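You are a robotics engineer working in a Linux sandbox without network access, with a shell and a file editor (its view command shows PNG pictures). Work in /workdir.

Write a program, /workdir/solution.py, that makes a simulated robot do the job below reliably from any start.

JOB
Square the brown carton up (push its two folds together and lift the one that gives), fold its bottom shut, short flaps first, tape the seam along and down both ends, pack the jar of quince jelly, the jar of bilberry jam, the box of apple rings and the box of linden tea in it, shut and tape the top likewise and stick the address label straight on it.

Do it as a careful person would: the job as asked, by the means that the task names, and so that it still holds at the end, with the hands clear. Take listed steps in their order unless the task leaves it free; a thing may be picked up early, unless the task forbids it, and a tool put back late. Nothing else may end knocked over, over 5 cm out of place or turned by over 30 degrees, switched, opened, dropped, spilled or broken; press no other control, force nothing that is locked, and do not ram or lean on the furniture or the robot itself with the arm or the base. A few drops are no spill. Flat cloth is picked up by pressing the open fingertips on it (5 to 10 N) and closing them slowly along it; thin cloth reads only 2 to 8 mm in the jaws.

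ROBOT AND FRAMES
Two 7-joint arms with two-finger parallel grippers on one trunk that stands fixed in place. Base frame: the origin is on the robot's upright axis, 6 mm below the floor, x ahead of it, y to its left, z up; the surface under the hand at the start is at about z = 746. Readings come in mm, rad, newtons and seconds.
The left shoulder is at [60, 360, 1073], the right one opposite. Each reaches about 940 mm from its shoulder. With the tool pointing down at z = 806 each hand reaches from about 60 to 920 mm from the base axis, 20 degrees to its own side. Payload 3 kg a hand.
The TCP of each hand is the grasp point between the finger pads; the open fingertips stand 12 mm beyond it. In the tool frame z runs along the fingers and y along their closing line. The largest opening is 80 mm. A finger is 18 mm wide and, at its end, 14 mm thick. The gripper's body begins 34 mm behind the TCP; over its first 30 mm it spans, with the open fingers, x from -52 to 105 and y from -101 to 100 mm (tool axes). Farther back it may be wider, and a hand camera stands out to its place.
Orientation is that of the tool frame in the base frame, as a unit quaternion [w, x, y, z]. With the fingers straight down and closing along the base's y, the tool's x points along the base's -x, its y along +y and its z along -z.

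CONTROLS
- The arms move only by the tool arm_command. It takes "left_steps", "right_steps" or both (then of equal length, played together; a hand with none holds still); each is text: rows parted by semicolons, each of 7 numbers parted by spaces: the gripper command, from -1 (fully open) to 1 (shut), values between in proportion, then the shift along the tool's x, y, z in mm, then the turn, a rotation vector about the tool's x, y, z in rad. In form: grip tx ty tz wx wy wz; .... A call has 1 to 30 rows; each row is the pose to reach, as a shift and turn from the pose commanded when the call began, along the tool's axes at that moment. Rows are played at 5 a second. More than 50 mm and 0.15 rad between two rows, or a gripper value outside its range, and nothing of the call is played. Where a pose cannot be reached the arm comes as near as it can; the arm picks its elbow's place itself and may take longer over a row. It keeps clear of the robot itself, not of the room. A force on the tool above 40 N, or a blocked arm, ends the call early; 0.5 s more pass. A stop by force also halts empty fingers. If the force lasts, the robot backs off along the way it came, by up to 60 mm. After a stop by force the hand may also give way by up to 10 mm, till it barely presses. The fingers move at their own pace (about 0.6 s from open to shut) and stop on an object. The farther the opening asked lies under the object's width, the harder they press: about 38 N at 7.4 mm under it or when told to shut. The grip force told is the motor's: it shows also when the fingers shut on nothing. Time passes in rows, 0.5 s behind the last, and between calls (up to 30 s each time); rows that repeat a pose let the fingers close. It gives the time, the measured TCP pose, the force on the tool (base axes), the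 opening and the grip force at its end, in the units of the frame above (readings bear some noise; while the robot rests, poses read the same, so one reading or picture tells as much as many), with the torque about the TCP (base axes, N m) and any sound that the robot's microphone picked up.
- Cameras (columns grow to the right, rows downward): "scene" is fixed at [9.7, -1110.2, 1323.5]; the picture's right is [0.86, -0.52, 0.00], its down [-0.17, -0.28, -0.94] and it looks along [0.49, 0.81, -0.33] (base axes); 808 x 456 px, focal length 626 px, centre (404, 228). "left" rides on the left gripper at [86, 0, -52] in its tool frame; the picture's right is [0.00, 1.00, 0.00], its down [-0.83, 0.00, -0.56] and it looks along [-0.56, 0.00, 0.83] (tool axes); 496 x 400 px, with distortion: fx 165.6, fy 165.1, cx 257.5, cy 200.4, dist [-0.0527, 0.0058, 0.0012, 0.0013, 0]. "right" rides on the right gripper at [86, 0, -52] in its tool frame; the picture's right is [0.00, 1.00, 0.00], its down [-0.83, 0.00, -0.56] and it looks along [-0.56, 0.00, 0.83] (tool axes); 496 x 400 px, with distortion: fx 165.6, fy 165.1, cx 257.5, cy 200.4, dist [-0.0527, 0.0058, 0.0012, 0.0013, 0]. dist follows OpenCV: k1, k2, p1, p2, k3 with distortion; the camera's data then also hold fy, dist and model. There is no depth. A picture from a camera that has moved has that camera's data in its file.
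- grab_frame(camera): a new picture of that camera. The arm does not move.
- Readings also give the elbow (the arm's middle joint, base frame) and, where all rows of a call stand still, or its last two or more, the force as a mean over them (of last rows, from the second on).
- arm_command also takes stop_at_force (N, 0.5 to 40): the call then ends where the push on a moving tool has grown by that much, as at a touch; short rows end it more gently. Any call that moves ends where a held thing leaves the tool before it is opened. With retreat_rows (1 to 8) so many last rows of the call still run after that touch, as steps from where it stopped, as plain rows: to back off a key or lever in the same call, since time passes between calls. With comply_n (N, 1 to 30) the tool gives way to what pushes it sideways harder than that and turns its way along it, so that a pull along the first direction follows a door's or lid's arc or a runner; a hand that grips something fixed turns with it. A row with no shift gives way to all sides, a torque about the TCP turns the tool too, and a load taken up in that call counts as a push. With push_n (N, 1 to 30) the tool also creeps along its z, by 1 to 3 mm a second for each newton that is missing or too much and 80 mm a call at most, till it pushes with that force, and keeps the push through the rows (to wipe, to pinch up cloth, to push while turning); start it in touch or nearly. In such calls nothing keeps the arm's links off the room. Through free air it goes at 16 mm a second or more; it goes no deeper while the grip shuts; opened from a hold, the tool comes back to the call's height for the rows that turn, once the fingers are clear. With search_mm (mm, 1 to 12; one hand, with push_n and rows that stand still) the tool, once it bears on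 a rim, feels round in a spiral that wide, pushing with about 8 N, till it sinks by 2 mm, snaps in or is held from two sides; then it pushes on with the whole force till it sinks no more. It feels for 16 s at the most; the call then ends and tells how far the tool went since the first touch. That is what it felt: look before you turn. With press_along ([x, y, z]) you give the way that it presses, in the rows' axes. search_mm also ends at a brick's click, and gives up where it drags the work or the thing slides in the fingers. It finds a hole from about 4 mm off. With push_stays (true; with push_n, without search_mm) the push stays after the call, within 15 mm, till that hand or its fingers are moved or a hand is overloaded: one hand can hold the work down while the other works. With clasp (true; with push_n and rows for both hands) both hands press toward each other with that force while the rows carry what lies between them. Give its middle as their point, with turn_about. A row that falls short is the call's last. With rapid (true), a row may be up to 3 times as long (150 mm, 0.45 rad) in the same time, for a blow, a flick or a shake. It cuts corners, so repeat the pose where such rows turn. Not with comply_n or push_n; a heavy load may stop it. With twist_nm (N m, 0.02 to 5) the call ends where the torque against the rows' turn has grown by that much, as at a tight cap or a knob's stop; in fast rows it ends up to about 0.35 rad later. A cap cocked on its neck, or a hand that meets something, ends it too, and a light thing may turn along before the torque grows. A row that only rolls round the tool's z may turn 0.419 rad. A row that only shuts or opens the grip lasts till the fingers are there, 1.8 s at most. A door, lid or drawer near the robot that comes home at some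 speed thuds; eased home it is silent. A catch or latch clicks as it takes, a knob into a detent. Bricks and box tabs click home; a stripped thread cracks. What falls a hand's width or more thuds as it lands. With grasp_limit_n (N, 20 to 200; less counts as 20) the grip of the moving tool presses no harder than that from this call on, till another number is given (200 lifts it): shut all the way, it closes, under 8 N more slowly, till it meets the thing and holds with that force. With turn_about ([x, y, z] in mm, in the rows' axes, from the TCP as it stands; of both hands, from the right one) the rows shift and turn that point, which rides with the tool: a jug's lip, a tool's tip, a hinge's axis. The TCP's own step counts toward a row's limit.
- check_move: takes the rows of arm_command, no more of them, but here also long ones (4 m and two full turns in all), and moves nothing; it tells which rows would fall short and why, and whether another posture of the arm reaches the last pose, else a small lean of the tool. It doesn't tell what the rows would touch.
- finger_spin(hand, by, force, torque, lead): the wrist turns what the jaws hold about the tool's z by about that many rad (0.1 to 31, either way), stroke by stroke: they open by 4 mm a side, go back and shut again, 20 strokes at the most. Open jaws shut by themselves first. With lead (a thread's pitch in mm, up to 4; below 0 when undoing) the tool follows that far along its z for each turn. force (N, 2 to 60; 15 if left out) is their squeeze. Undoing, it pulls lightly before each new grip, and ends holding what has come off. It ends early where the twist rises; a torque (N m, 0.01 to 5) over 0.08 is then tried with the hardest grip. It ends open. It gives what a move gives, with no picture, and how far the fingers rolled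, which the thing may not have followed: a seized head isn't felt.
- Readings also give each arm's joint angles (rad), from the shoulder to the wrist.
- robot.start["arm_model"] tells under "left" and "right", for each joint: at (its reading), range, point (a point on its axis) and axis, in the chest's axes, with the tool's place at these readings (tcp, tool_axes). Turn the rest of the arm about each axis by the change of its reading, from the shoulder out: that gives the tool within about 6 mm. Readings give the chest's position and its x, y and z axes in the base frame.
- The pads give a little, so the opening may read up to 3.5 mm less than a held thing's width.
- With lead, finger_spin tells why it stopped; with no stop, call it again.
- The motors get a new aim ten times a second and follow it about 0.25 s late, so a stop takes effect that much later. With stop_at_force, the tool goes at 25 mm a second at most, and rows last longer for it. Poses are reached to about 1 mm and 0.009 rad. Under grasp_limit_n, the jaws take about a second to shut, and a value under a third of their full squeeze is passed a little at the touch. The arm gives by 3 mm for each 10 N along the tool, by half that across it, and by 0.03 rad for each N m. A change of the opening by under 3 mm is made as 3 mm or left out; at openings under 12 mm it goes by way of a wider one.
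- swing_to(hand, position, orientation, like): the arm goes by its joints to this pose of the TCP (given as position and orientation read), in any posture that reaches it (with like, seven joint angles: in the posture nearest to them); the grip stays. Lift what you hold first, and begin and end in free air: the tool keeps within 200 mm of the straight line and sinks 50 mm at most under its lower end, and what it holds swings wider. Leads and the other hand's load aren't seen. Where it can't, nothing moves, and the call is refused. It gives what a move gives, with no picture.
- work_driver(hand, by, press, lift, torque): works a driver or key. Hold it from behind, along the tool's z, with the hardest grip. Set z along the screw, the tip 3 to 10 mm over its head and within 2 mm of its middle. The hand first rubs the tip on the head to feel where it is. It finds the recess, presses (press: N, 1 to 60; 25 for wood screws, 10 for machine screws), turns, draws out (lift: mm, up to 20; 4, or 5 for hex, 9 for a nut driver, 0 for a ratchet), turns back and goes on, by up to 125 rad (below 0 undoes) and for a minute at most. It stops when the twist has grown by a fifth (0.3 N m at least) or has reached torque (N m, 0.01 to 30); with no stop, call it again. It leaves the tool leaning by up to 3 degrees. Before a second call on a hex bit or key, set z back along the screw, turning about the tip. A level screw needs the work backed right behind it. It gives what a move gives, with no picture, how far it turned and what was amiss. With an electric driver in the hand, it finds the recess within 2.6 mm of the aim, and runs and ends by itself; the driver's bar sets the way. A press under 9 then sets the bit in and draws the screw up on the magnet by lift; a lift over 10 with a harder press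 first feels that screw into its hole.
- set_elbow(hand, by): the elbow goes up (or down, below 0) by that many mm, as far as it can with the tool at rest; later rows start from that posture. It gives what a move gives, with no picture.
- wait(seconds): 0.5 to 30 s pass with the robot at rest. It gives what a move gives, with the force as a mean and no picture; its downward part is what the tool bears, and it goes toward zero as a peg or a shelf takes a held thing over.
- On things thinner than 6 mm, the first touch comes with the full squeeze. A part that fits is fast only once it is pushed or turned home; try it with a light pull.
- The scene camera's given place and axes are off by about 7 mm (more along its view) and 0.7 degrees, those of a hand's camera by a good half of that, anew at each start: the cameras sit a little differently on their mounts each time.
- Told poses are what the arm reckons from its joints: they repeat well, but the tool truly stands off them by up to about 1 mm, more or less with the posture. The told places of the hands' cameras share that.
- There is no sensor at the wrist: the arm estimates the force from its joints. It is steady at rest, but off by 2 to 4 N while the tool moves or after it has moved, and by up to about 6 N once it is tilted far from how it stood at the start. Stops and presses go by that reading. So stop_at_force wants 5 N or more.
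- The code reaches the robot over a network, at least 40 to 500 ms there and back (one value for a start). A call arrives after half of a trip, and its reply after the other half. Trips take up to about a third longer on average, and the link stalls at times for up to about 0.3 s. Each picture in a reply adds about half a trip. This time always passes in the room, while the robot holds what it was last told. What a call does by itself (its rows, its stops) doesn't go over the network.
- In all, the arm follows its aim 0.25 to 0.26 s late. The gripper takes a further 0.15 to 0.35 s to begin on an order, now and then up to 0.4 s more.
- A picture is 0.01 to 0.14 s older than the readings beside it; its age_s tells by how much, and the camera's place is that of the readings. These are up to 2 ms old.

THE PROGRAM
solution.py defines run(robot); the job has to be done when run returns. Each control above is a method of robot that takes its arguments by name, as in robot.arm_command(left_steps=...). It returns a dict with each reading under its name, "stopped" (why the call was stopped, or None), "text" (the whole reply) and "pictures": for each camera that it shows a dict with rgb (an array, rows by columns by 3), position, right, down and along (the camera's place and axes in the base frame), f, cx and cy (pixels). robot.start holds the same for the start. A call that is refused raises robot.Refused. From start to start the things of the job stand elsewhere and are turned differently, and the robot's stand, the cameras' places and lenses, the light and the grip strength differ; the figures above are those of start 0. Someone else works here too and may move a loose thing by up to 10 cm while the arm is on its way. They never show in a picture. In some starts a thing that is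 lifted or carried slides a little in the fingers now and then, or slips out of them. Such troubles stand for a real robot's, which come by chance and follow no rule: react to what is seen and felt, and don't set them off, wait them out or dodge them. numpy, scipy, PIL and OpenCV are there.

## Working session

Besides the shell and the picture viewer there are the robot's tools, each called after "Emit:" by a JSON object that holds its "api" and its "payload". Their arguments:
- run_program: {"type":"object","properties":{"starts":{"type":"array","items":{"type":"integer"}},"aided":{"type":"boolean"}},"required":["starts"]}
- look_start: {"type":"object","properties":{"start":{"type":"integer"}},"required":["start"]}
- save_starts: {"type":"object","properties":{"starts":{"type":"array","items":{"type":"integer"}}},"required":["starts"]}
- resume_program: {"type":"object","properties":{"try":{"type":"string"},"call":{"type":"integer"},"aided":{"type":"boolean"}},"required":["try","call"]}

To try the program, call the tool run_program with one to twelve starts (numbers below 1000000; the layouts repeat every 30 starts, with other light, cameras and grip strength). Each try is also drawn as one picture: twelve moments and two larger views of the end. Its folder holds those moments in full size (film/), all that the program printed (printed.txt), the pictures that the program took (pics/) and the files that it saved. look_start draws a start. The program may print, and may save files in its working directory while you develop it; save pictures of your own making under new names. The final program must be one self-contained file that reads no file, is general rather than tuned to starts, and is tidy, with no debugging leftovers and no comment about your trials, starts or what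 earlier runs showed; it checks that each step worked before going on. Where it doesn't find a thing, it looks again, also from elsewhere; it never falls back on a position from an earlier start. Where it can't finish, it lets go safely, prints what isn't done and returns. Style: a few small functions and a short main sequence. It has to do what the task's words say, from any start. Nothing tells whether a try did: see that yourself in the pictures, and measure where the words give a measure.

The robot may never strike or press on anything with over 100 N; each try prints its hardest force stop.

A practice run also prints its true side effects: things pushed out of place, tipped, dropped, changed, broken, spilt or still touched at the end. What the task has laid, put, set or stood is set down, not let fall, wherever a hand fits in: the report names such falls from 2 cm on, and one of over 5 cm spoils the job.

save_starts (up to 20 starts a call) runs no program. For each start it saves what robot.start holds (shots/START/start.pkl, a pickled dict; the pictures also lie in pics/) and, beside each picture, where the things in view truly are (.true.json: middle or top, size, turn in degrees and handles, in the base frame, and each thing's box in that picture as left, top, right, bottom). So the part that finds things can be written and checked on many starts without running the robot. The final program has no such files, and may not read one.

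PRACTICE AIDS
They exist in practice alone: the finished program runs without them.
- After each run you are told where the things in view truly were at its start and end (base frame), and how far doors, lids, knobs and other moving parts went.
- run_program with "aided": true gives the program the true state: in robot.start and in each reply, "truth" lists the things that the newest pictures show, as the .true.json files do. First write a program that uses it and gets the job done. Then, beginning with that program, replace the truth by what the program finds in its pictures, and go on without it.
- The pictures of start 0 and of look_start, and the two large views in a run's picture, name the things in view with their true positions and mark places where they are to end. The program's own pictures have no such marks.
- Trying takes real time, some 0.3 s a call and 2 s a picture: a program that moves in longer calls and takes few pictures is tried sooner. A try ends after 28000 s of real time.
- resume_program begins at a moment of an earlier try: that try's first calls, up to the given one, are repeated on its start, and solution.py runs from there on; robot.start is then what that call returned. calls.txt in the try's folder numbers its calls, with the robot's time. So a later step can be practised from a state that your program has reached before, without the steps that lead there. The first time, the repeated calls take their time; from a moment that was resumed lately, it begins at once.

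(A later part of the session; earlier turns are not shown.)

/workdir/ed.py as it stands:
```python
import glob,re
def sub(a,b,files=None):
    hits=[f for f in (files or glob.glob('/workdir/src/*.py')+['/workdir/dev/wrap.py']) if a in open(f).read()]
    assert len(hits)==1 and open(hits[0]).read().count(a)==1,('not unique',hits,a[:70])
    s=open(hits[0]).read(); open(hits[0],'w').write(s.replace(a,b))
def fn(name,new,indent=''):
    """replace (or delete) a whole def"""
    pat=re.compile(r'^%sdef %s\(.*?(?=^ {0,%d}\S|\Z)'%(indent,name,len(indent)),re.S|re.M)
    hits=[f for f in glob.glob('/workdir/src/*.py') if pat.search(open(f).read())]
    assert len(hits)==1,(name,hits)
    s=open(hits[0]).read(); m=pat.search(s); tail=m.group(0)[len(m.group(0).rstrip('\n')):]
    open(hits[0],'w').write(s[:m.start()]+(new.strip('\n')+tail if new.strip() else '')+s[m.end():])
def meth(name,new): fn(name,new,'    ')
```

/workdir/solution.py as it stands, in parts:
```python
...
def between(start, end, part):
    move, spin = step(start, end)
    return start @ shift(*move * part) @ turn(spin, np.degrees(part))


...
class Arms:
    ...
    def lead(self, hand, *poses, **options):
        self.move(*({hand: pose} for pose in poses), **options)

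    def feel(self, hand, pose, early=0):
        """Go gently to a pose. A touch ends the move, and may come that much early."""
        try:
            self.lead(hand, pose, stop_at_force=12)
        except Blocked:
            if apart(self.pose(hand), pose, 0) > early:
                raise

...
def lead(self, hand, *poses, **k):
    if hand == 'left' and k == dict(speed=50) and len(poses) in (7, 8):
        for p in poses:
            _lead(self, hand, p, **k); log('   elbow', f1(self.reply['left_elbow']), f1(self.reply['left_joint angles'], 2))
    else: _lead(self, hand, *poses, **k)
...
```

```bash
cd /workdir && sed -n 22,40p runs/109_start120/log.txt | cut -c1-260; sed -n 62,70p runs/109_start120/calls.txt | cut -c1-300
```

```text
[48] 109s attempt>make_room>carry:1114 R(693,-302,906) e(-1,0,-0) F(-1,-1,-4) g43 
[49] 115s set_down>travel:1042 R(760,-380,846) e(0,-0,-0) F(-2,0,-3) g43 
[50] 118s carry>set_down>feel:504 R(760,-380,806) e(-0,-0,0) F(-2,-0,-1) g43 
[51] 120s set_down>let_go>grip:516 R(760,-380,806) e(-0,-0,0) F(-2,-0,0) g65 
[52] 122s carry>set_down>let_go:518 R(760,-380,876) e(-0,-0,-0) F(-1,0,-2) g65 
   [56] in_place bilberry jam True (.69,.69) (758.1,-380.8,-179.8) true (763,-379,781,77,0)
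[60] 137s approach>travel:1027 R(485,-173,869) e(-0,0,0) F(-3,0,0) g80 
   [61] in_place apple rings True (.96,.96) (485.4,-172.4,64.7) true (486,-173,770,245,0)
[62] 140s close_in>travel:1006 R(486,-172,829) e(0,-0,-0) F(-4,-0,-1) g72 
   [63] in_place apple rings True (.91,.91) (485.6,-171.9,64.7) true (486,-173,770,245,0)
[64] 143s take>close_in>feel:504 R(486,-172,784) e(0,0,0) F(-2,-1,-1) g72 
[65] 146s take>close_in>grip:1014 R(486,-172,784) e(0,-0,0) F(-2,-1,-1) g50 
[66] 148s attempt>make_room>carry:1114 R(486,-172,884) e(0,-0,0) F(-2,-1,-1) g50 
[67] 155s set_down>travel:1042 R(459,-501,823) e(-1,-1,-1) F(-2,-0,-1) g50 
[68] 157s carry>set_down>feel:504 R(460,-500,784) e(0,0,0) F(-0,0,-1) g50 ## stopped in row 2 (right hand): the force on the tool passed its limit at 40 N (the readings are from after the stop); the commanded pose is now the measured one
   q [[0.145, -0.407, 0.021, 2.473, 0.012, 1.075, 0.159], [0.017, 0.326, -0.276, 2.611, 0.387, 0.23, -1.754]]
[69] 160s set_down>let_go>grip:516 R(460,-500,784) e(-0,-0,0) F(-0,0,-1) g73 
[70] 161s carry>set_down>let_go:518 R(459,-500,854) e(-1,-0,-0) F(-1,1,-0) g73 
   [74] in_place apple rings True (.96,.96) (459.2,-502.6,65.3) true (459,-502,770,245,0)
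62 139.9 s arm_command
63 140.3 s grab_frame
64 143.4 s arm_command
65 145.5 s arm_command
66 147.8 s arm_command
67 154.7 s arm_command
68 157.4 s arm_command
69 159.5 s arm_command
70 161.4 s arm_command
```

```bash
cd /workdir && grep -n "feel(" src/*.py && python3 - <<'E'
from ed import *
sub("            self.lead(hand, pose, stop_at_force=12)", "            self.lead(hand, *(between(self.aimed[hand], pose, t) for t in (.85, .9, .95, 1)), stop_at_force=12)")
E
cat src/j_pack.py; cat src/*.py > solution.py; python3 dev/lint.py; python3 -m py_compile solution.py; cp solution.py tmp/solution_110.py; rm -rf src_c15; cp -r src src_c15; wc solution.py
```

```text
src/d_arms.py:132:    def feel(self, hand, pose, early=0):
src/g_plan.py:167:    arms.feel('right', grip)
src/g_plan.py:183:    arms.feel(hand, back @ grip)
src/g_plan.py:216:    bench.arms.feel(hand, grip, 20)
src/j_pack.py:19:        arms.feel(hand, goal(held), 20)
src/z_main.py:13:                arms.feel(hand, above(arms.aimed[hand], bench.top + 20 - arms.aimed[hand][2, 3]))
# ------------------------------------------------------------------ packing


def stow(bench, name, place):
    """Set one of the goods into the open carton, with the hand at place(hand) but for its height. Gives the hand."""
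    arms = bench.arms

    def goal(held):
        pose = bench.at['carton'] @ place(bench.hand_for[name])
        lowest = apply(pose @ held, bench.shapes[name][0].corners)[:, 2].min()
        return above(pose, bench.top + CARD + 2 - lowest)

    def deliver(hand, held):
        bench.travel({hand: above(goal(held), 260)})
        if not bench.unmoved('carton'):
            bench.locate('carton')
            bench.travel({hand: above(goal(held), 260)})
        arms.lead(hand, above(goal(held), 190), above(goal(held), 130), speed=90)
        arms.feel(hand, goal(held), 20)
    carry(bench, name, deliver)
    del bench.at[name]
    hand = bench.hand_for[name]
    arms.grip([hand], arms.gap(hand) + 16)
    arms.lead(hand, above(arms.aimed[hand], 28), speed=50)
    return hand


def pack_box(bench, name):
    """Set a box down with its edge on the far short flap, and push it on to that end of the carton."""
    arms = bench.arms
    hand = stow(bench, name, lambda hand: shift(26, -24 * SIDE[hand]) @ aim(hand, 13))

    def reach(along, height, lean):
        return bench.at['carton'] @ shift(26, along * SIDE[hand], height) @ aim(hand, lean)
    clear = size_of(bench, name)[2] + 32
    arms.lead(hand, reach(17, clear, -6), speed=50, spin=20)
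    arms.grip([hand], 0)
    arms.lead(hand, reach(17, 44, -6), reach(-13, 44, 0), speed=30)
    for gap in (15, 30, 45):
        arms.grip([hand], gap)
    arms.lead(hand, reach(0, 50, 0), reach(0, 220, 0), speed=90)


def pack_jar(bench, name):
    """Stand a jar between the boxes."""
    hand = stow(bench, name, lambda hand: turn(Z, 180 * JARS.index(name)) @ shift(31) @ aim(hand, pitch=-4))
    bench.arms.lead(hand, above(bench.arms.aimed[hand], 140), speed=90)


def pack(bench):
    for name in (*BOXES[::-1], *JARS):
        if name in bench.at:
            bench.locate('carton')
            (pack_box if name in BOXES else pack_jar)(bench, name)
    bench.home()


 1610  9366 75432 solution.py
```

Emit:
{"api": "run_program", "payload": {"starts": [143,145,146,147,149,150,151,152,153,154,155,166]}}

```text
start 143: the program ran to its end; ended at 1374 s after 629 calls; force stops 0; side effects: none; picture: runs/110_start143/film.png
truly, at the start (base frame, mm): brown carton middle [456.0, 71.0, 751.0], turned -94.0 degrees; jar of quince jelly middle [319.0, 396.0, 780.0], turned -107.0 degrees; brown carton inside top [411.0, 74.0, 838.0], turned -94.0 degrees; jar of bilberry jam middle [553.0, -253.0, 780.0], turned -117.0 degrees; box of apple rings middle [335.0, -294.0, 769.0], turned -106.0 degrees; box of linden tea middle [699.0, 109.0, 767.0], turned -63.0 degrees; address label middle [517.0, 383.0, 824.0], turned -105.0 degrees; label feeder middle [542.0, 376.0, 787.0], turned -105.0 degrees; leaflet middle [763.0, -163.0, 882.0], turned -92.0 degrees; brown carton back top flap middle [538.0, -104.0, 761.0], turned to 0.0 degrees (shut 90.0, open 0.0); brown carton left wall middle [458.0, 106.0, 758.0], turned to 2.0 degrees (shut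 90.0, open 0.0); brown carton left top flap middle [548.0, 101.0, 758.0], turned to 0.0 degrees (shut 90.0, open 0.0); brown carton back wall middle [445.0, -98.0, 761.0], turned to 178.0 degrees (shut 90.0, open 0.0); brown carton left bottom flap middle [368.0, 112.0, 758.0], turned to 0.0 degrees (shut 90.0, open 0.0); brown carton front top flap middle [549.0, 65.0, 751.0], turned to 0.0 degrees (shut 90.0, open 0.0); brown carton front bottom flap middle [362.0, 77.0, 751.0], turned to 0.0 degrees (shut 90.0, open 0.0)
truly, at the end (base frame, mm): brown carton middle [439.0, 28.0, 802.0], turned 0.0 degrees; address label middle [443.0, -15.0, 854.0], turned -90.0 degrees; brown carton back top flap middle [446.0, -102.0, 852.0], turned to 89.9 degrees (shut 90.0, open 0.0); brown carton back wall middle [446.0, -145.0, 802.0], turned to 92.3 degrees (shut 90.0, open 0.0); label feeder middle [542.0, 376.0, 787.0], turned -105.0 degrees; blue tape gun middle [488.0, -416.0, 778.0], turned -2.0 degrees; brown carton right top flap middle [521.0, -60.0, 849.0], turned to 89.7 degrees (shut 90.0, open 0.0); brown carton left top flap middle [364.0, -58.0, 849.0], turned to 89.7 degrees (shut 90.0, open 0.0); brown carton front top flap middle [439.0, -15.0, 852.0], turned to 90.0 degrees (shut 90.0, open 0.0); brown carton right wall middle [564.0, -58.0, 802.0], turned to 87.7 degrees (shut 90.0, open 0.0); brown carton left wall middle [321.0, -60.0, 802.0], turned to 87.7 degrees (shut 90.0, open 0.0); leaflet middle [763.0, -163.0, 882.0], turned -92.0 degrees; brown carton front bottom flap middle [439.0, -15.0, 751.0], turned to 90.0 degrees (shut 90.0, open 0.0)
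truly, parts that move: brown carton back top flap turns from 90 (shut) to 0 (open) degrees: 0 at the start, -0.6 to 90.3 on the way, 89.9 at the end; brown carton left wall turns from 90 (shut) to 0 (open) degrees: 2 at the start, 2 to 94.9 on the way, 87.7 at the end; brown carton left top flap turns from 90 (shut) to 0 (open) degrees: 0 at the start, -0.8 to 92.6 on the way, 89.7 at the end; brown carton back wall turns from 90 (shut) to 0 (open) degrees: 178 at the start, 85.1 to 178 on the way, 92.3 at the end; brown carton left bottom flap turns from 90 (shut) to 0 (open) degrees: 0 at the start, 0 to 90 on the way, 89.7 at the end; brown carton front top flap turns from 90 (shut) to 0 (open) degrees: 0 at the start, -0.2 to 90.3 on the way, 90 at the end; brown carton front bottom flap turns from 90 (shut) to 0 (open) degrees: 0 at the start, -1.9 to 90.3 on the way, 90 at the end; brown carton back bottom flap turns from 90 (shut) to 0 (open) degrees: 0 at the start, -1.5 to 90.3 on the way, 90 at the end
The carton is packed, taped and labelled.

start 145: the program ran to its end; ended at 1741 s after 710 calls; force stops 0; side effects: none; picture: runs/110_start145/film.png
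truly, at the start (base frame, mm): brown carton middle [527.0, 49.0, 750.0], turned -95.0 degrees; jar of quince jelly middle [786.0, 161.0, 779.0], turned -5.0 degrees; brown carton inside top [482.0, 52.0, 837.0], turned -95.0 degrees; jar of bilberry jam middle [511.0, -288.0, 779.0], turned 126.0 degrees; box of apple rings middle [416.0, -310.0, 768.0], turned -5.0 degrees; box of linden tea middle [580.0, 251.0, 766.0], turned -169.0 degrees; address label middle [687.0, 307.0, 823.0], turned -117.0 degrees; label feeder middle [710.0, 295.0, 786.0], turned -117.0 degrees; brown carton left wall middle [529.0, 84.0, 757.0], turned to 2.0 degrees (shut 90.0, open 0.0); brown carton back wall middle [513.0, -121.0, 760.0], turned to 178.0 degrees (shut 90.0, open 0.0); brown carton right wall middle [510.0, -156.0, 753.0], turned to 2.0 degrees (shut 90.0, open 0.0); brown carton left top flap middle [619.0, 76.0, 757.0], turned to 0.0 degrees (shut 90.0, open 0.0); brown carton back top flap middle [606.0, -128.0, 760.0], turned to 0.0 degrees (shut 90.0, open 0.0); brown carton right top flap middle [599.0, -163.0, 753.0], turned to -0.0 degrees (shut 90.0, open 0.0); brown carton back bottom flap middle [419.0, -113.0, 760.0], turned to 0.0 degrees (shut 90.0, open 0.0); brown carton right bottom flap middle [420.0, -148.0, 753.0], turned to -0.0 degrees (shut 90.0, open 0.0)
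truly, at the end (base frame, mm): brown carton middle [520.0, 78.0, 801.0], turned -1.0 degrees; address label middle [519.0, 33.0, 853.0], turned -91.0 degrees; brown carton back top flap middle [524.0, -53.0, 852.0], turned to 89.7 degrees (shut 90.0, open 0.0); brown carton back wall middle [522.0, -96.0, 801.0], turned to 92.3 degrees (shut 90.0, open 0.0); brown carton front top flap middle [519.0, 34.0, 851.0], turned to 89.9 degrees (shut 90.0, open 0.0); brown carton left top flap middle [443.0, -6.0, 848.0], turned to 89.7 degrees (shut 90.0, open 0.0); blue tape gun middle [560.0, -473.0, 777.0], turned 6.0 degrees; label feeder middle [710.0, 295.0, 786.0], turned -117.0 degrees; brown carton right top flap middle [600.0, -13.0, 848.0], turned to 89.7 degrees (shut 90.0, open 0.0); brown carton left wall middle [399.0, -7.0, 801.0], turned to 87.7 degrees (shut 90.0, open 0.0); brown carton back bottom flap middle [524.0, -53.0, 750.0], turned to 90.0 degrees (shut 90.0, open 0.0); brown carton front bottom flap middle [519.0, 34.0, 750.0], turned to 90.0 degrees (shut 90.0, open 0.0); brown carton right wall middle [643.0, -12.0, 801.0], turned to 87.7 degrees (shut 90.0, open 0.0)
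truly, parts that move: brown carton left wall turns from 90 (shut) to 0 (open) degrees: 2 at the start, 2 to 94.5 on the way, 87.7 at the end; brown carton back wall turns from 90 (shut) to 0 (open) degrees: 178 at the start, 85.5 to 178 on the way, 92.3 at the end; brown carton right wall turns from 90 (shut) to 0 (open) degrees: 2 at the start, 2 to 94.5 on the way, 87.7 at the end; brown carton left top flap turns from 90 (shut) to 0 (open) degrees: 0 at the start, 0 to 92.5 on the way, 89.7 at the end; brown carton back top flap turns from 90 (shut) to 0 (open) degrees: 0 at the start, 0 to 90.3 on the way, 89.7 at the end; brown carton right top flap turns from 90 (shut) to 0 (open) degrees: -0 at the start, -0 to 93.7 on the way, 89.7 at the end; brown carton back bottom flap turns from 90 (shut) to 0 (open) degrees: 0 at the start, -1.5 to 90.3 on the way, 90 at the end; brown carton right bottom flap turns from 90 (shut) to 0 (open) degrees: -0 at the start, -0 to 91.2 on the way, 89.7 at the end
The carton is packed, taped and labelled.

start 146: the program ran to its end; ended at 1350 s after 638 calls; force stops 0; side effects: none; picture: runs/110_start146/film.png
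truly, at the start (base frame, mm): brown carton middle [434.0, 13.0, 732.0], turned -88.0 degrees; jar of quince jelly middle [273.0, 203.0, 761.0], turned -103.0 degrees; brown carton inside top [390.0, 11.0, 818.0], turned -88.0 degrees; jar of bilberry jam middle [502.0, -353.0, 761.0], turned -4.0 degrees; box of apple rings middle [337.0, -351.0, 750.0], turned -92.0 degrees; box of linden tea middle [331.0, 304.0, 748.0], turned 148.0 degrees; address label middle [561.0, 247.0, 805.0], turned -88.0 degrees; leaflet middle [828.0, -109.0, 863.0], turned -88.0 degrees; label feeder middle [587.0, 248.0, 767.0], turned -88.0 degrees; brown carton back top flap middle [534.0, -154.0, 742.0], turned to 0.0 degrees (shut 90.0, open 0.0); brown carton right top flap middle [531.0, -189.0, 735.0], turned to -0.0 degrees (shut 90.0, open 0.0); brown carton back wall middle [440.0, -157.0, 742.0], turned to 178.0 degrees (shut 90.0, open 0.0); brown carton right wall middle [441.0, -192.0, 735.0], turned to 2.0 degrees (shut 90.0, open 0.0); brown carton front top flap middle [528.0, 16.0, 732.0], turned to 0.0 degrees (shut 90.0, open 0.0); brown carton left top flap middle [523.0, 51.0, 739.0], turned to 0.0 degrees (shut 90.0, open 0.0); brown carton left wall middle [433.0, 48.0, 739.0], turned to 2.0 degrees (shut 90.0, open 0.0)
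truly, at the end (base frame, mm): brown carton middle [437.0, -2.0, 782.0], turned 0.0 degrees; address label middle [442.0, -45.0, 836.0], turned -89.0 degrees; brown carton back top flap middle [444.0, -132.0, 834.0], turned to 88.4 degrees (shut 90.0, open 0.0); brown carton back wall middle [444.0, -175.0, 782.0], turned to 92.3 degrees (shut 90.0, open 0.0); brown carton right top flap middle [519.0, -90.0, 829.0], turned to 89.7 degrees (shut 90.0, open 0.0); label feeder middle [587.0, 248.0, 767.0], turned -88.0 degrees; brown carton left top flap middle [362.0, -87.0, 829.0], turned to 89.7 degrees (shut 90.0, open 0.0); brown carton front top flap middle [437.0, -45.0, 834.0], turned to 88.8 degrees (shut 90.0, open 0.0); brown carton right wall middle [562.0, -88.0, 782.0], turned to 87.7 degrees (shut 90.0, open 0.0); blue tape gun middle [496.0, -483.0, 759.0], turned 8.0 degrees; brown carton back bottom flap middle [444.0, -132.0, 732.0], turned to 90.0 degrees (shut 90.0, open 0.0); brown carton left wall middle [319.0, -89.0, 782.0], turned to 87.7 degrees (shut 90.0, open 0.0); brown carton front bottom flap middle [437.0, -45.0, 732.0], turned to 90.0 degrees (shut 90.0, open 0.0)
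truly, parts that move: brown carton back top flap turns from 90 (shut) to 0 (open) degrees: 0 at the start, -1.6 to 90.3 on the way, 88.4 at the end; brown carton right top flap turns from 90 (shut) to 0 (open) degrees: -0 at the start, -0 to 93.6 on the way, 89.7 at the end; brown carton back wall turns from 90 (shut) to 0 (open) degrees: 178 at the start, 84.8 to 178 on the way, 92.3 at the end; brown carton right wall turns from 90 (shut) to 0 (open) degrees: 2 at the start, 2 to 95.2 on the way, 87.7 at the end; brown carton front top flap turns from 90 (shut) to 0 (open) degrees: 0 at the start, -0.8 to 90.3 on the way, 88.8 at the end; brown carton left top flap turns from 90 (shut) to 0 (open) degrees: 0 at the start, 0 to 92.1 on the way, 89.7 at the end; brown carton left wall turns from 90 (shut) to 0 (open) degrees: 2 at the start, 2 to 95.2 on the way, 87.7 at the end; brown carton back bottom flap turns from 90 (shut) to 0 (open) degrees: 0 at the start, -1.5 to 90.3 on the way, 90 at the end
The carton is packed, taped and labelled.

start 147: the program ran to its end; ended at 1428 s after 615 calls; force stops 0; side effects: none; picture: runs/110_start147/film.png
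truly, at the start (base frame, mm): brown carton middle [565.0, 94.0, 741.0], turned -91.0 degrees; jar of quince jelly middle [475.0, 438.0, 770.0], turned 12.0 degrees; brown carton inside top [520.0, 95.0, 827.0], turned -91.0 degrees; jar of bilberry jam middle [343.0, -101.0, 770.0], turned 94.0 degrees; box of apple rings middle [644.0, -266.0, 759.0], turned -144.0 degrees; box of linden tea middle [373.0, 109.0, 757.0], turned 103.0 degrees; address label middle [673.0, 326.0, 814.0], turned -133.0 degrees; label feeder middle [692.0, 308.0, 776.0], turned -133.0 degrees; brown carton back wall middle [561.0, -76.0, 750.0], turned to 178.0 degrees (shut 90.0, open 0.0); brown carton right wall middle [560.0, -111.0, 744.0], turned to 2.0 degrees (shut 90.0, open 0.0); brown carton back bottom flap middle [467.0, -73.0, 750.0], turned to 0.0 degrees (shut 90.0, open 0.0); brown carton right bottom flap middle [470.0, -109.0, 744.0], turned to -0.0 degrees (shut 90.0, open 0.0); brown carton back top flap middle [655.0, -78.0, 750.0], turned to 0.0 degrees (shut 90.0, open 0.0); brown carton left wall middle [566.0, 129.0, 748.0], turned to 2.0 degrees (shut 90.0, open 0.0); brown carton left bottom flap middle [476.0, 131.0, 748.0], turned to 0.0 degrees (shut 90.0, open 0.0); brown carton left top flap middle [656.0, 127.0, 748.0], turned to 0.0 degrees (shut 90.0, open 0.0)
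truly, at the end (base frame, mm): brown carton middle [506.0, 89.0, 791.0], turned 0.0 degrees; address label middle [511.0, 45.0, 844.0], turned -90.0 degrees; brown carton front top flap middle [506.0, 46.0, 842.0], turned to 90.1 degrees (shut 90.0, open 0.0); brown carton back top flap middle [513.0, -41.0, 842.0], turned to 90.0 degrees (shut 90.0, open 0.0); brown carton back wall middle [513.0, -84.0, 791.0], turned to 92.3 degrees (shut 90.0, open 0.0); blue tape gun middle [559.0, -455.0, 768.0], turned 11.0 degrees; label feeder middle [692.0, 308.0, 776.0], turned -133.0 degrees; brown carton left top flap middle [431.0, 4.0, 838.0], turned to 89.8 degrees (shut 90.0, open 0.0); brown carton right top flap middle [588.0, 1.0, 838.0], turned to 89.8 degrees (shut 90.0, open 0.0); brown carton left wall middle [388.0, 2.0, 791.0], turned to 87.7 degrees (shut 90.0, open 0.0); brown carton back bottom flap middle [513.0, -41.0, 741.0], turned to 90.0 degrees (shut 90.0, open 0.0); brown carton right wall middle [631.0, 3.0, 791.0], turned to 87.7 degrees (shut 90.0, open 0.0)
truly, parts that move: brown carton back wall turns from 90 (shut) to 0 (open) degrees: 178 at the start, 85.1 to 178 on the way, 92.3 at the end; brown carton right wall turns from 90 (shut) to 0 (open) degrees: 2 at the start, 2 to 94.9 on the way, 87.7 at the end; brown carton back bottom flap turns from 90 (shut) to 0 (open) degrees: 0 at the start, -1.5 to 90.3 on the way, 90 at the end; brown carton right bottom flap turns from 90 (shut) to 0 (open) degrees: -0 at the start, -0 to 93.1 on the way, 89.7 at the end; brown carton back top flap turns from 90 (shut) to 0 (open) degrees: 0 at the start, -0.1 to 90.3 on the way, 90 at the end; brown carton left wall turns from 90 (shut) to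 0 (open) degrees: 2 at the start, 2 to 94.9 on the way, 87.7 at the end; brown carton left bottom flap turns from 90 (shut) to 0 (open) degrees: 0 at the start, 0 to 90 on the way, 89.7 at the end; brown carton left top flap turns from 90 (shut) to 0 (open) degrees: 0 at the start, 0 to 92.8 on the way, 89.8 at the end
The carton is packed, taped and labelled.

start 149: the program ran to its end; ended at 1240 s after 576 calls; force stops 0; side effects: none; picture: runs/110_start149/film.png
truly, at the start (base frame, mm): brown carton middle [548.0, 80.0, 751.0], turned -100.0 degrees; jar of quince jelly middle [781.0, 180.0, 780.0], turned -47.0 degrees; brown carton inside top [504.0, 88.0, 838.0], turned -100.0 degrees; jar of bilberry jam middle [763.0, -151.0, 780.0], turned 106.0 degrees; box of apple rings middle [460.0, -288.0, 769.0], turned -100.0 degrees; box of linden tea middle [525.0, 306.0, 767.0], turned 132.0 degrees; address label middle [806.0, 325.0, 825.0], turned -112.0 degrees; brown carton back top flap middle [609.0, -104.0, 761.0], turned to 0.0 degrees (shut 90.0, open 0.0); brown carton right top flap middle [599.0, -138.0, 754.0], turned to -0.0 degrees (shut 90.0, open 0.0); brown carton back wall middle [517.0, -87.0, 761.0], turned to 178.0 degrees (shut 90.0, open 0.0); brown carton right wall middle [511.0, -122.0, 754.0], turned to 2.0 degrees (shut 90.0, open 0.0); brown carton back bottom flap middle [425.0, -70.0, 761.0], turned to 0.0 degrees (shut 90.0, open 0.0); brown carton right bottom flap middle [422.0, -105.0, 754.0], turned to -0.0 degrees (shut 90.0, open 0.0); brown carton front top flap middle [640.0, 63.0, 751.0], turned to 0.0 degrees (shut 90.0, open 0.0); brown carton left bottom flap middle [465.0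, 131.0, 758.0], turned to 0.0 degrees (shut 90.0, open 0.0); brown carton left wall middle [554.0, 115.0, 758.0], turned to 2.0 degrees (shut 90.0, open 0.0)
truly, at the end (base frame, mm): brown carton middle [539.0, 89.0, 802.0], turned 0.0 degrees; address label middle [533.0, 38.0, 855.0], turned -94.0 degrees; brown carton front top flap middle [539.0, 46.0, 852.0], turned to 90.0 degrees (shut 90.0, open 0.0); brown carton back top flap middle [545.0, -42.0, 853.0], turned to 89.9 degrees (shut 90.0, open 0.0); brown carton back wall middle [545.0, -85.0, 802.0], turned to 92.3 degrees (shut 90.0, open 0.0); brown carton left top flap middle [463.0, 4.0, 849.0], turned to 89.7 degrees (shut 90.0, open 0.0); blue tape gun middle [687.0, -396.0, 778.0], turned 4.0 degrees; brown carton right top flap middle [621.0, 1.0, 849.0], turned to 89.7 degrees (shut 90.0, open 0.0); brown carton left wall middle [420.0, 2.0, 802.0], turned to 87.7 degrees (shut 90.0, open 0.0); brown carton back bottom flap middle [545.0, -42.0, 751.0], turned to 90.0 degrees (shut 90.0, open 0.0); brown carton right wall middle [664.0, 2.0, 802.0], turned to 87.7 degrees (shut 90.0, open 0.0)
truly, parts that move: brown carton back top flap turns from 90 (shut) to 0 (open) degrees: 0 at the start, -0.3 to 90.3 on the way, 89.9 at the end; brown carton right top flap turns from 90 (shut) to 0 (open) degrees: -0 at the start, -0 to 93.9 on the way, 89.7 at the end; brown carton back wall turns from 90 (shut) to 0 (open) degrees: 178 at the start, 84.9 to 178 on the way, 92.3 at the end; brown carton right wall turns from 90 (shut) to 0 (open) degrees: 2 at the start, 2 to 95.1 on the way, 87.7 at the end; brown carton back bottom flap turns from 90 (shut) to 0 (open) degrees: 0 at the start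, -1.5 to 90.3 on the way, 90 at the end; brown carton right bottom flap turns from 90 (shut) to 0 (open) degrees: -0 at the start, -0 to 90.7 on the way, 89.7 at the end; brown carton front top flap turns from 90 (shut) to 0 (open) degrees: 0 at the start, 0 to 90.3 on the way, 90 at the end; brown carton left bottom flap turns from 90 (shut) to 0 (open) degrees: 0 at the start, 0 to 90 on the way, 89.7 at the end
The carton is packed, taped and labelled.

start 150: the program ran to its end; ended at 1559 s after 718 calls; force stops 0; side effects: none; picture: runs/110_start150/film.png
truly, at the start (base frame, mm): jar of quince jelly middle [469.0, 329.0, 765.0], turned -66.0 degrees; brown carton inside top [677.0, 18.0, 823.0], turned -94.0 degrees; jar of bilberry jam middle [697.0, -301.0, 765.0], turned 77.0 degrees; box of apple rings middle [486.0, -173.0, 754.0], turned 155.0 degrees; box of linden tea middle [460.0, -49.0, 752.0], turned 3.0 degrees; address label middle [699.0, 223.0, 809.0], turned -88.0 degrees; label feeder middle [725.0, 224.0, 772.0], turned -88.0 degrees; brown carton back bottom flap middle [617.0, -149.0, 746.0], turned to 0.0 degrees (shut 90.0, open 0.0); brown carton right bottom flap middle [619.0, -184.0, 739.0], turned to -0.0 degrees (shut 90.0, open 0.0); brown carton back wall middle [711.0, -155.0, 746.0], turned to 178.0 degrees (shut 90.0, open 0.0); brown carton right wall middle [708.0, -190.0, 739.0], turned to 2.0 degrees (shut 90.0, open 0.0); brown carton left bottom flap middle [634.0, 56.0, 743.0], turned to 0.0 degrees (shut 90.0, open 0.0); brown carton back top flap middle [804.0, -161.0, 746.0], turned to 0.0 degrees (shut 90.0, open 0.0); brown carton right top flap middle [798.0, -196.0, 739.0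], turned to -0.0 degrees (shut 90.0, open 0.0); brown carton left wall middle [724.0, 50.0, 743.0], turned to 2.0 degrees (shut 90.0, open 0.0); brown carton front bottom flap middle [628.0, 21.0, 736.0], turned to 0.0 degrees (shut 90.0, open 0.0)
truly, at the end (base frame, mm): brown carton middle [540.0, -2.0, 787.0], turned 0.0 degrees; address label middle [538.0, -48.0, 839.0], turned -90.0 degrees; brown carton back top flap middle [545.0, -132.0, 837.0], turned to 89.9 degrees (shut 90.0, open 0.0); brown carton left top flap middle [464.0, -87.0, 834.0], turned to 89.7 degrees (shut 90.0, open 0.0); brown carton back wall middle [545.0, -176.0, 787.0], turned to 92.3 degrees (shut 90.0, open 0.0); brown carton right top flap middle [621.0, -91.0, 834.0], turned to 89.7 degrees (shut 90.0, open 0.0); brown carton front top flap middle [539.0, -45.0, 837.0], turned to 90.0 degrees (shut 90.0, open 0.0); brown carton left wall middle [421.0, -88.0, 787.0], turned to 87.7 degrees (shut 90.0, open 0.0); brown carton back bottom flap middle [545.0, -132.0, 736.0], turned to 90.0 degrees (shut 90.0, open 0.0); brown carton right wall middle [664.0, -90.0, 787.0], turned to 87.7 degrees (shut 90.0, open 0.0); label feeder middle [725.0, 224.0, 772.0], turned -88.0 degrees; brown carton front bottom flap middle [539.0, -45.0, 736.0], turned to 90.0 degrees (shut 90.0, open 0.0); blue tape gun middle [672.0, -513.0, 763.0], turned 15.0 degrees
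truly, parts that move: brown carton back bottom flap turns from 90 (shut) to 0 (open) degrees: 0 at the start, -1.5 to 90.3 on the way, 90 at the end; brown carton right bottom flap turns from 90 (shut) to 0 (open) degrees: -0 at the start, -0 to 91.9 on the way, 89.7 at the end; brown carton back wall turns from 90 (shut) to 0 (open) degrees: 178 at the start, 85.2 to 178 on the way, 92.3 at the end; brown carton right wall turns from 90 (shut) to 0 (open) degrees: 2 at the start, 2 to 94.8 on the way, 87.7 at the end; brown carton left bottom flap turns from 90 (shut) to 0 (open) degrees: 0 at the start, 0 to 90 on the way, 89.7 at the end; brown carton back top flap turns from 90 (shut) to 0 (open) degrees: 0 at the start, -1.3 to 90.3 on the way, 89.9 at the end; brown carton right top flap turns from 90 (shut) to 0 (open) degrees: -0 at the start, -0 to 93.5 on the way, 89.7 at the end; brown carton left wall turns from 90 (shut) to 0 (open) degrees: 2 at the start, 2 to 94.8 on the way, 87.7 at the end
The carton is packed, taped and labelled.

start 151: the program ran to its end; ended at 1413 s after 606 calls; force stops 0; side effects: none; picture: runs/110_start151/film.png
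truly, at the start (base frame, mm): brown carton middle [519.0, -6.0, 741.0], turned -94.0 degrees; jar of quince jelly middle [420.0, 257.0, 771.0], turned 8.0 degrees; brown carton inside top [475.0, -2.0, 828.0], turned -94.0 degrees; jar of bilberry jam middle [479.0, -364.0, 771.0], turned -35.0 degrees; box of apple rings middle [337.0, -310.0, 760.0], turned -105.0 degrees; box of linden tea middle [548.0, 176.0, 758.0], turned -24.0 degrees; address label middle [606.0, 296.0, 815.0], turned -85.0 degrees; label feeder middle [632.0, 298.0, 777.0], turned -85.0 degrees; brown carton right wall middle [504.0, -210.0, 744.0], turned to 2.0 degrees (shut 90.0, open 0.0); brown carton back wall middle [507.0, -175.0, 751.0], turned to 178.0 degrees (shut 90.0, open 0.0); brown carton right top flap middle [594.0, -217.0, 744.0], turned to -0.0 degrees (shut 90.0, open 0.0); brown carton right bottom flap middle [414.0, -204.0, 744.0], turned to -0.0 degrees (shut 90.0, open 0.0); brown carton back top flap middle [600.0, -182.0, 751.0], turned to 0.0 degrees (shut 90.0, open 0.0); brown carton back bottom flap middle [413.0, -168.0, 751.0], turned to 0.0 degrees (shut 90.0, open 0.0); leaflet middle [794.0, -281.0, 872.0], turned -99.0 degrees; brown carton left bottom flap middle [432.0, 36.0, 748.0], turned to 0.0 degrees (shut 90.0, open 0.0)
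truly, at the end (base frame, mm): brown carton middle [471.0, 38.0, 792.0], turned 0.0 degrees; address label middle [468.0, -9.0, 845.0], turned -87.0 degrees; brown carton back top flap middle [478.0, -92.0, 843.0], turned to 90.1 degrees (shut 90.0, open 0.0); brown carton back wall middle [478.0, -135.0, 792.0], turned to 92.3 degrees (shut 90.0, open 0.0); label feeder middle [632.0, 298.0, 777.0], turned -85.0 degrees; brown carton left top flap middle [395.0, -47.0, 839.0], turned to 89.9 degrees (shut 90.0, open 0.0); brown carton right top flap middle [553.0, -50.0, 839.0], turned to 89.9 degrees (shut 90.0, open 0.0); brown carton front top flap middle [471.0, -5.0, 843.0], turned to 90.1 degrees (shut 90.0, open 0.0); brown carton back bottom flap middle [478.0, -92.0, 741.0], turned to 90.0 degrees (shut 90.0, open 0.0); brown carton left wall middle [352.0, -49.0, 792.0], turned to 87.7 degrees (shut 90.0, open 0.0); brown carton right wall middle [596.0, -48.0, 792.0], turned to 87.7 degrees (shut 90.0, open 0.0); blue tape gun middle [494.0, -541.0, 769.0], turned -3.0 degrees; leaflet middle [794.0, -281.0, 872.0], turned -99.0 degrees; brown carton front bottom flap middle [471.0, -5.0, 741.0], turned to 90.0 degrees (shut 90.0, open 0.0)
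truly, parts that move: brown carton right wall turns from 90 (shut) to 0 (open) degrees: 2 at the start, 2 to 94.8 on the way, 87.7 at the end; brown carton back wall turns from 90 (shut) to 0 (open) degrees: 178 at the start, 85.2 to 178 on the way, 92.3 at the end; brown carton right top flap turns from 90 (shut) to 0 (open) degrees: -0 at the start, -0 to 93 on the way, 89.9 at the end; brown carton right bottom flap turns from 90 (shut) to 0 (open) degrees: -0 at the start, -0 to 93 on the way, 89.7 at the end; brown carton back top flap turns from 90 (shut) to 0 (open) degrees: 0 at the start, -2.1 to 90.3 on the way, 90.1 at the end; brown carton back bottom flap turns from 90 (shut) to 0 (open) degrees: 0 at the start, -1.5 to 90.3 on the way, 90 at the end; brown carton left bottom flap turns from 90 (shut) to 0 (open) degrees: 0 at the start, 0 to 91.2 on the way, 89.7 at the end; brown carton left top flap turns from 90 (shut) to 0 (open) degrees: 0 at the start, 0 to 93.6 on the way, 89.9 at the end
The carton is packed, taped and labelled.

start 152: the program ran to its end; ended at 1353 s after 598 calls; force stops 0; side effects: none; picture: runs/110_start152/film.png
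truly, at the start (base frame, mm): brown carton middle [469.0, -71.0, 750.0], turned 2.0 degrees; jar of quince jelly middle [386.0, 203.0, 779.0], turned -160.0 degrees; brown carton inside top [470.0, -115.0, 837.0], turned 2.0 degrees; jar of bilberry jam middle [660.0, -278.0, 779.0], turned -91.0 degrees; box of apple rings middle [373.0, -291.0, 768.0], turned -16.0 degrees; box of linden tea middle [572.0, 311.0, 766.0], turned -48.0 degrees; address label middle [675.0, 151.0, 823.0], turned -67.0 degrees; label feeder middle [698.0, 161.0, 786.0], turned -67.0 degrees; brown carton back top flap middle [636.0, 28.0, 760.0], turned to 0.0 degrees (shut 90.0, open 0.0); brown carton front top flap middle [466.0, 23.0, 750.0], turned to 0.0 degrees (shut 90.0, open 0.0); brown carton left top flap middle [431.0, 18.0, 757.0], turned to 0.0 degrees (shut 90.0, open 0.0); brown carton back wall middle [639.0, -65.0, 760.0], turned to 178.0 degrees (shut 90.0, open 0.0); brown carton left wall middle [434.0, -72.0, 757.0], turned to 2.0 degrees (shut 90.0, open 0.0); brown carton front bottom flap middle [472.0, -165.0, 750.0], turned to 0.0 degrees (shut 90.0, open 0.0); brown carton left bottom flap middle [437.0, -162.0, 757.0], turned to 0.0 degrees (shut 90.0, open 0.0); brown carton back bottom flap middle [642.0, -159.0, 760.0], turned to 0.0 degrees (shut 90.0, open 0.0)
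truly, at the end (base frame, mm): brown carton middle [482.0, 87.0, 801.0], turned 0.0 degrees; address label middle [480.0, 42.0, 853.0], turned -91.0 degrees; brown carton back top flap middle [487.0, -44.0, 851.0], turned to 89.9 degrees (shut 90.0, open 0.0); brown carton front top flap middle [481.0, 44.0, 851.0], turned to 90.0 degrees (shut 90.0, open 0.0); brown carton back wall middle [487.0, -87.0, 801.0], turned to 92.3 degrees (shut 90.0, open 0.0); brown carton left top flap middle [406.0, 2.0, 848.0], turned to 89.7 degrees (shut 90.0, open 0.0); brown carton right top flap middle [563.0, -2.0, 848.0], turned to 89.7 degrees (shut 90.0, open 0.0); label feeder middle [698.0, 161.0, 786.0], turned -67.0 degrees; blue tape gun middle [623.0, -495.0, 777.0], turned -3.0 degrees; brown carton left wall middle [362.0, 1.0, 801.0], turned to 87.7 degrees (shut 90.0, open 0.0); brown carton right wall middle [606.0, -1.0, 801.0], turned to 87.7 degrees (shut 90.0, open 0.0)
truly, parts that move: brown carton back top flap turns from 90 (shut) to 0 (open) degrees: 0 at the start, -0.3 to 90.3 on the way, 89.9 at the end; brown carton front top flap turns from 90 (shut) to 0 (open) degrees: 0 at the start, -0.1 to 90.3 on the way, 90 at the end; brown carton left top flap turns from 90 (shut) to 0 (open) degrees: 0 at the start, 0 to 91.4 on the way, 89.7 at the end; brown carton back wall turns from 90 (shut) to 0 (open) degrees: 178 at the start, 85.3 to 178 on the way, 92.3 at the end; brown carton left wall turns from 90 (shut) to 0 (open) degrees: 2 at the start, 2 to 94.7 on the way, 87.7 at the end; brown carton front bottom flap turns from 90 (shut) to 0 (open) degrees: 0 at the start, -2.3 to 90.3 on the way, 90 at the end; brown carton left bottom flap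 turns from 90 (shut) to 0 (open) degrees: 0 at the start, 0 to 90 on the way, 89.7 at the end; brown carton back bottom flap turns from 90 (shut) to 0 (open) degrees: 0 at the start, -1.5 to 90.3 on the way, 90 at the end
The carton is packed, taped and labelled.

start 153: the program ran to its end; ended at 1324 s after 645 calls; force stops 0; side effects: none; picture: runs/110_start153/film.png
truly, at the start (base frame, mm): brown carton middle [459.0, 113.0, 741.0], turned -50.0 degrees; jar of quince jelly middle [467.0, 343.0, 771.0], turned -24.0 degrees; brown carton inside top [424.0, 85.0, 828.0], turned -50.0 degrees; jar of bilberry jam middle [405.0, -140.0, 771.0], turned 23.0 degrees; box of apple rings middle [357.0, -263.0, 760.0], turned -89.0 degrees; box of linden tea middle [497.0, 453.0, 758.0], turned 68.0 degrees; address label middle [650.0, 348.0, 815.0], turned -81.0 degrees; label feeder middle [675.0, 352.0, 777.0], turned -81.0 degrees; leaflet middle [838.0, -143.0, 872.0], turned -97.0 degrees; brown carton right bottom flap middle [522.0, -101.0, 744.0], turned to -0.0 degrees (shut 90.0, open 0.0); brown carton back bottom flap middle [496.0, -77.0, 751.0], turned to 0.0 degrees (shut 90.0, open 0.0); brown carton back wall middle [568.0, -17.0, 751.0], turned to 178.0 degrees (shut 90.0, open 0.0); brown carton left top flap middle [505.0, 198.0, 748.0], turned to 0.0 degrees (shut 90.0, open 0.0); brown carton front top flap middle [531.0, 174.0, 741.0], turned to 0.0 degrees (shut 90.0, open 0.0); brown carton back top flap middle [640.0, 44.0, 751.0], turned to 0.0 degrees (shut 90.0, open 0.0); brown carton left wall middle [436.0, 140.0, 748.0], turned to 2.0 degrees (shut 90.0, open 0.0)
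truly, at the end (base frame, mm): brown carton middle [507.0, 89.0, 792.0], turned 0.0 degrees; address label middle [513.0, 44.0, 845.0], turned -90.0 degrees; blue tape gun middle [431.0, -413.0, 769.0], turned -9.0 degrees; brown carton front top flap middle [507.0, 46.0, 843.0], turned to 90.2 degrees (shut 90.0, open 0.0); brown carton back top flap middle [513.0, -42.0, 843.0], turned to 90.1 degrees (shut 90.0, open 0.0); brown carton back wall middle [513.0, -85.0, 792.0], turned to 92.3 degrees (shut 90.0, open 0.0); label feeder middle [675.0, 352.0, 777.0], turned -81.0 degrees; brown carton left top flap middle [431.0, 4.0, 839.0], turned to 89.9 degrees (shut 90.0, open 0.0); brown carton right top flap middle [589.0, 0.0, 839.0], turned to 89.9 degrees (shut 90.0, open 0.0); brown carton left wall middle [388.0, 2.0, 792.0], turned to 87.7 degrees (shut 90.0, open 0.0); brown carton back bottom flap middle [513.0, -42.0, 741.0], turned to 90.0 degrees (shut 90.0, open 0.0); brown carton right wall middle [632.0, 1.0, 792.0], turned to 87.7 degrees (shut 90.0, open 0.0)
truly, parts that move: brown carton right bottom flap turns from 90 (shut) to 0 (open) degrees: -0 at the start, -0.1 to 91.6 on the way, 89.7 at the end; brown carton back bottom flap turns from 90 (shut) to 0 (open) degrees: 0 at the start, -1.5 to 90.3 on the way, 90 at the end; brown carton back wall turns from 90 (shut) to 0 (open) degrees: 178 at the start, 85.9 to 178 on the way, 92.3 at the end; brown carton left top flap turns from 90 (shut) to 0 (open) degrees: 0 at the start, 0 to 91.1 on the way, 89.9 at the end; brown carton front top flap turns from 90 (shut) to 0 (open) degrees: 0 at the start, 0 to 90.3 on the way, 90.2 at the end; brown carton back top flap turns from 90 (shut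) to 0 (open) degrees: 0 at the start, -0.1 to 90.3 on the way, 90.1 at the end; brown carton left wall turns from 90 (shut) to 0 (open) degrees: 2 at the start, 2 to 94.1 on the way, 87.7 at the end; brown carton right wall turns from 90 (shut) to 0 (open) degrees: 2 at the start, 2 to 94.1 on the way, 87.7 at the end
The carton is packed, taped and labelled.

start 154: the program ran to its end; ended at 1225 s after 596 calls; force stops 0; side effects: none; picture: runs/110_start154/film.png
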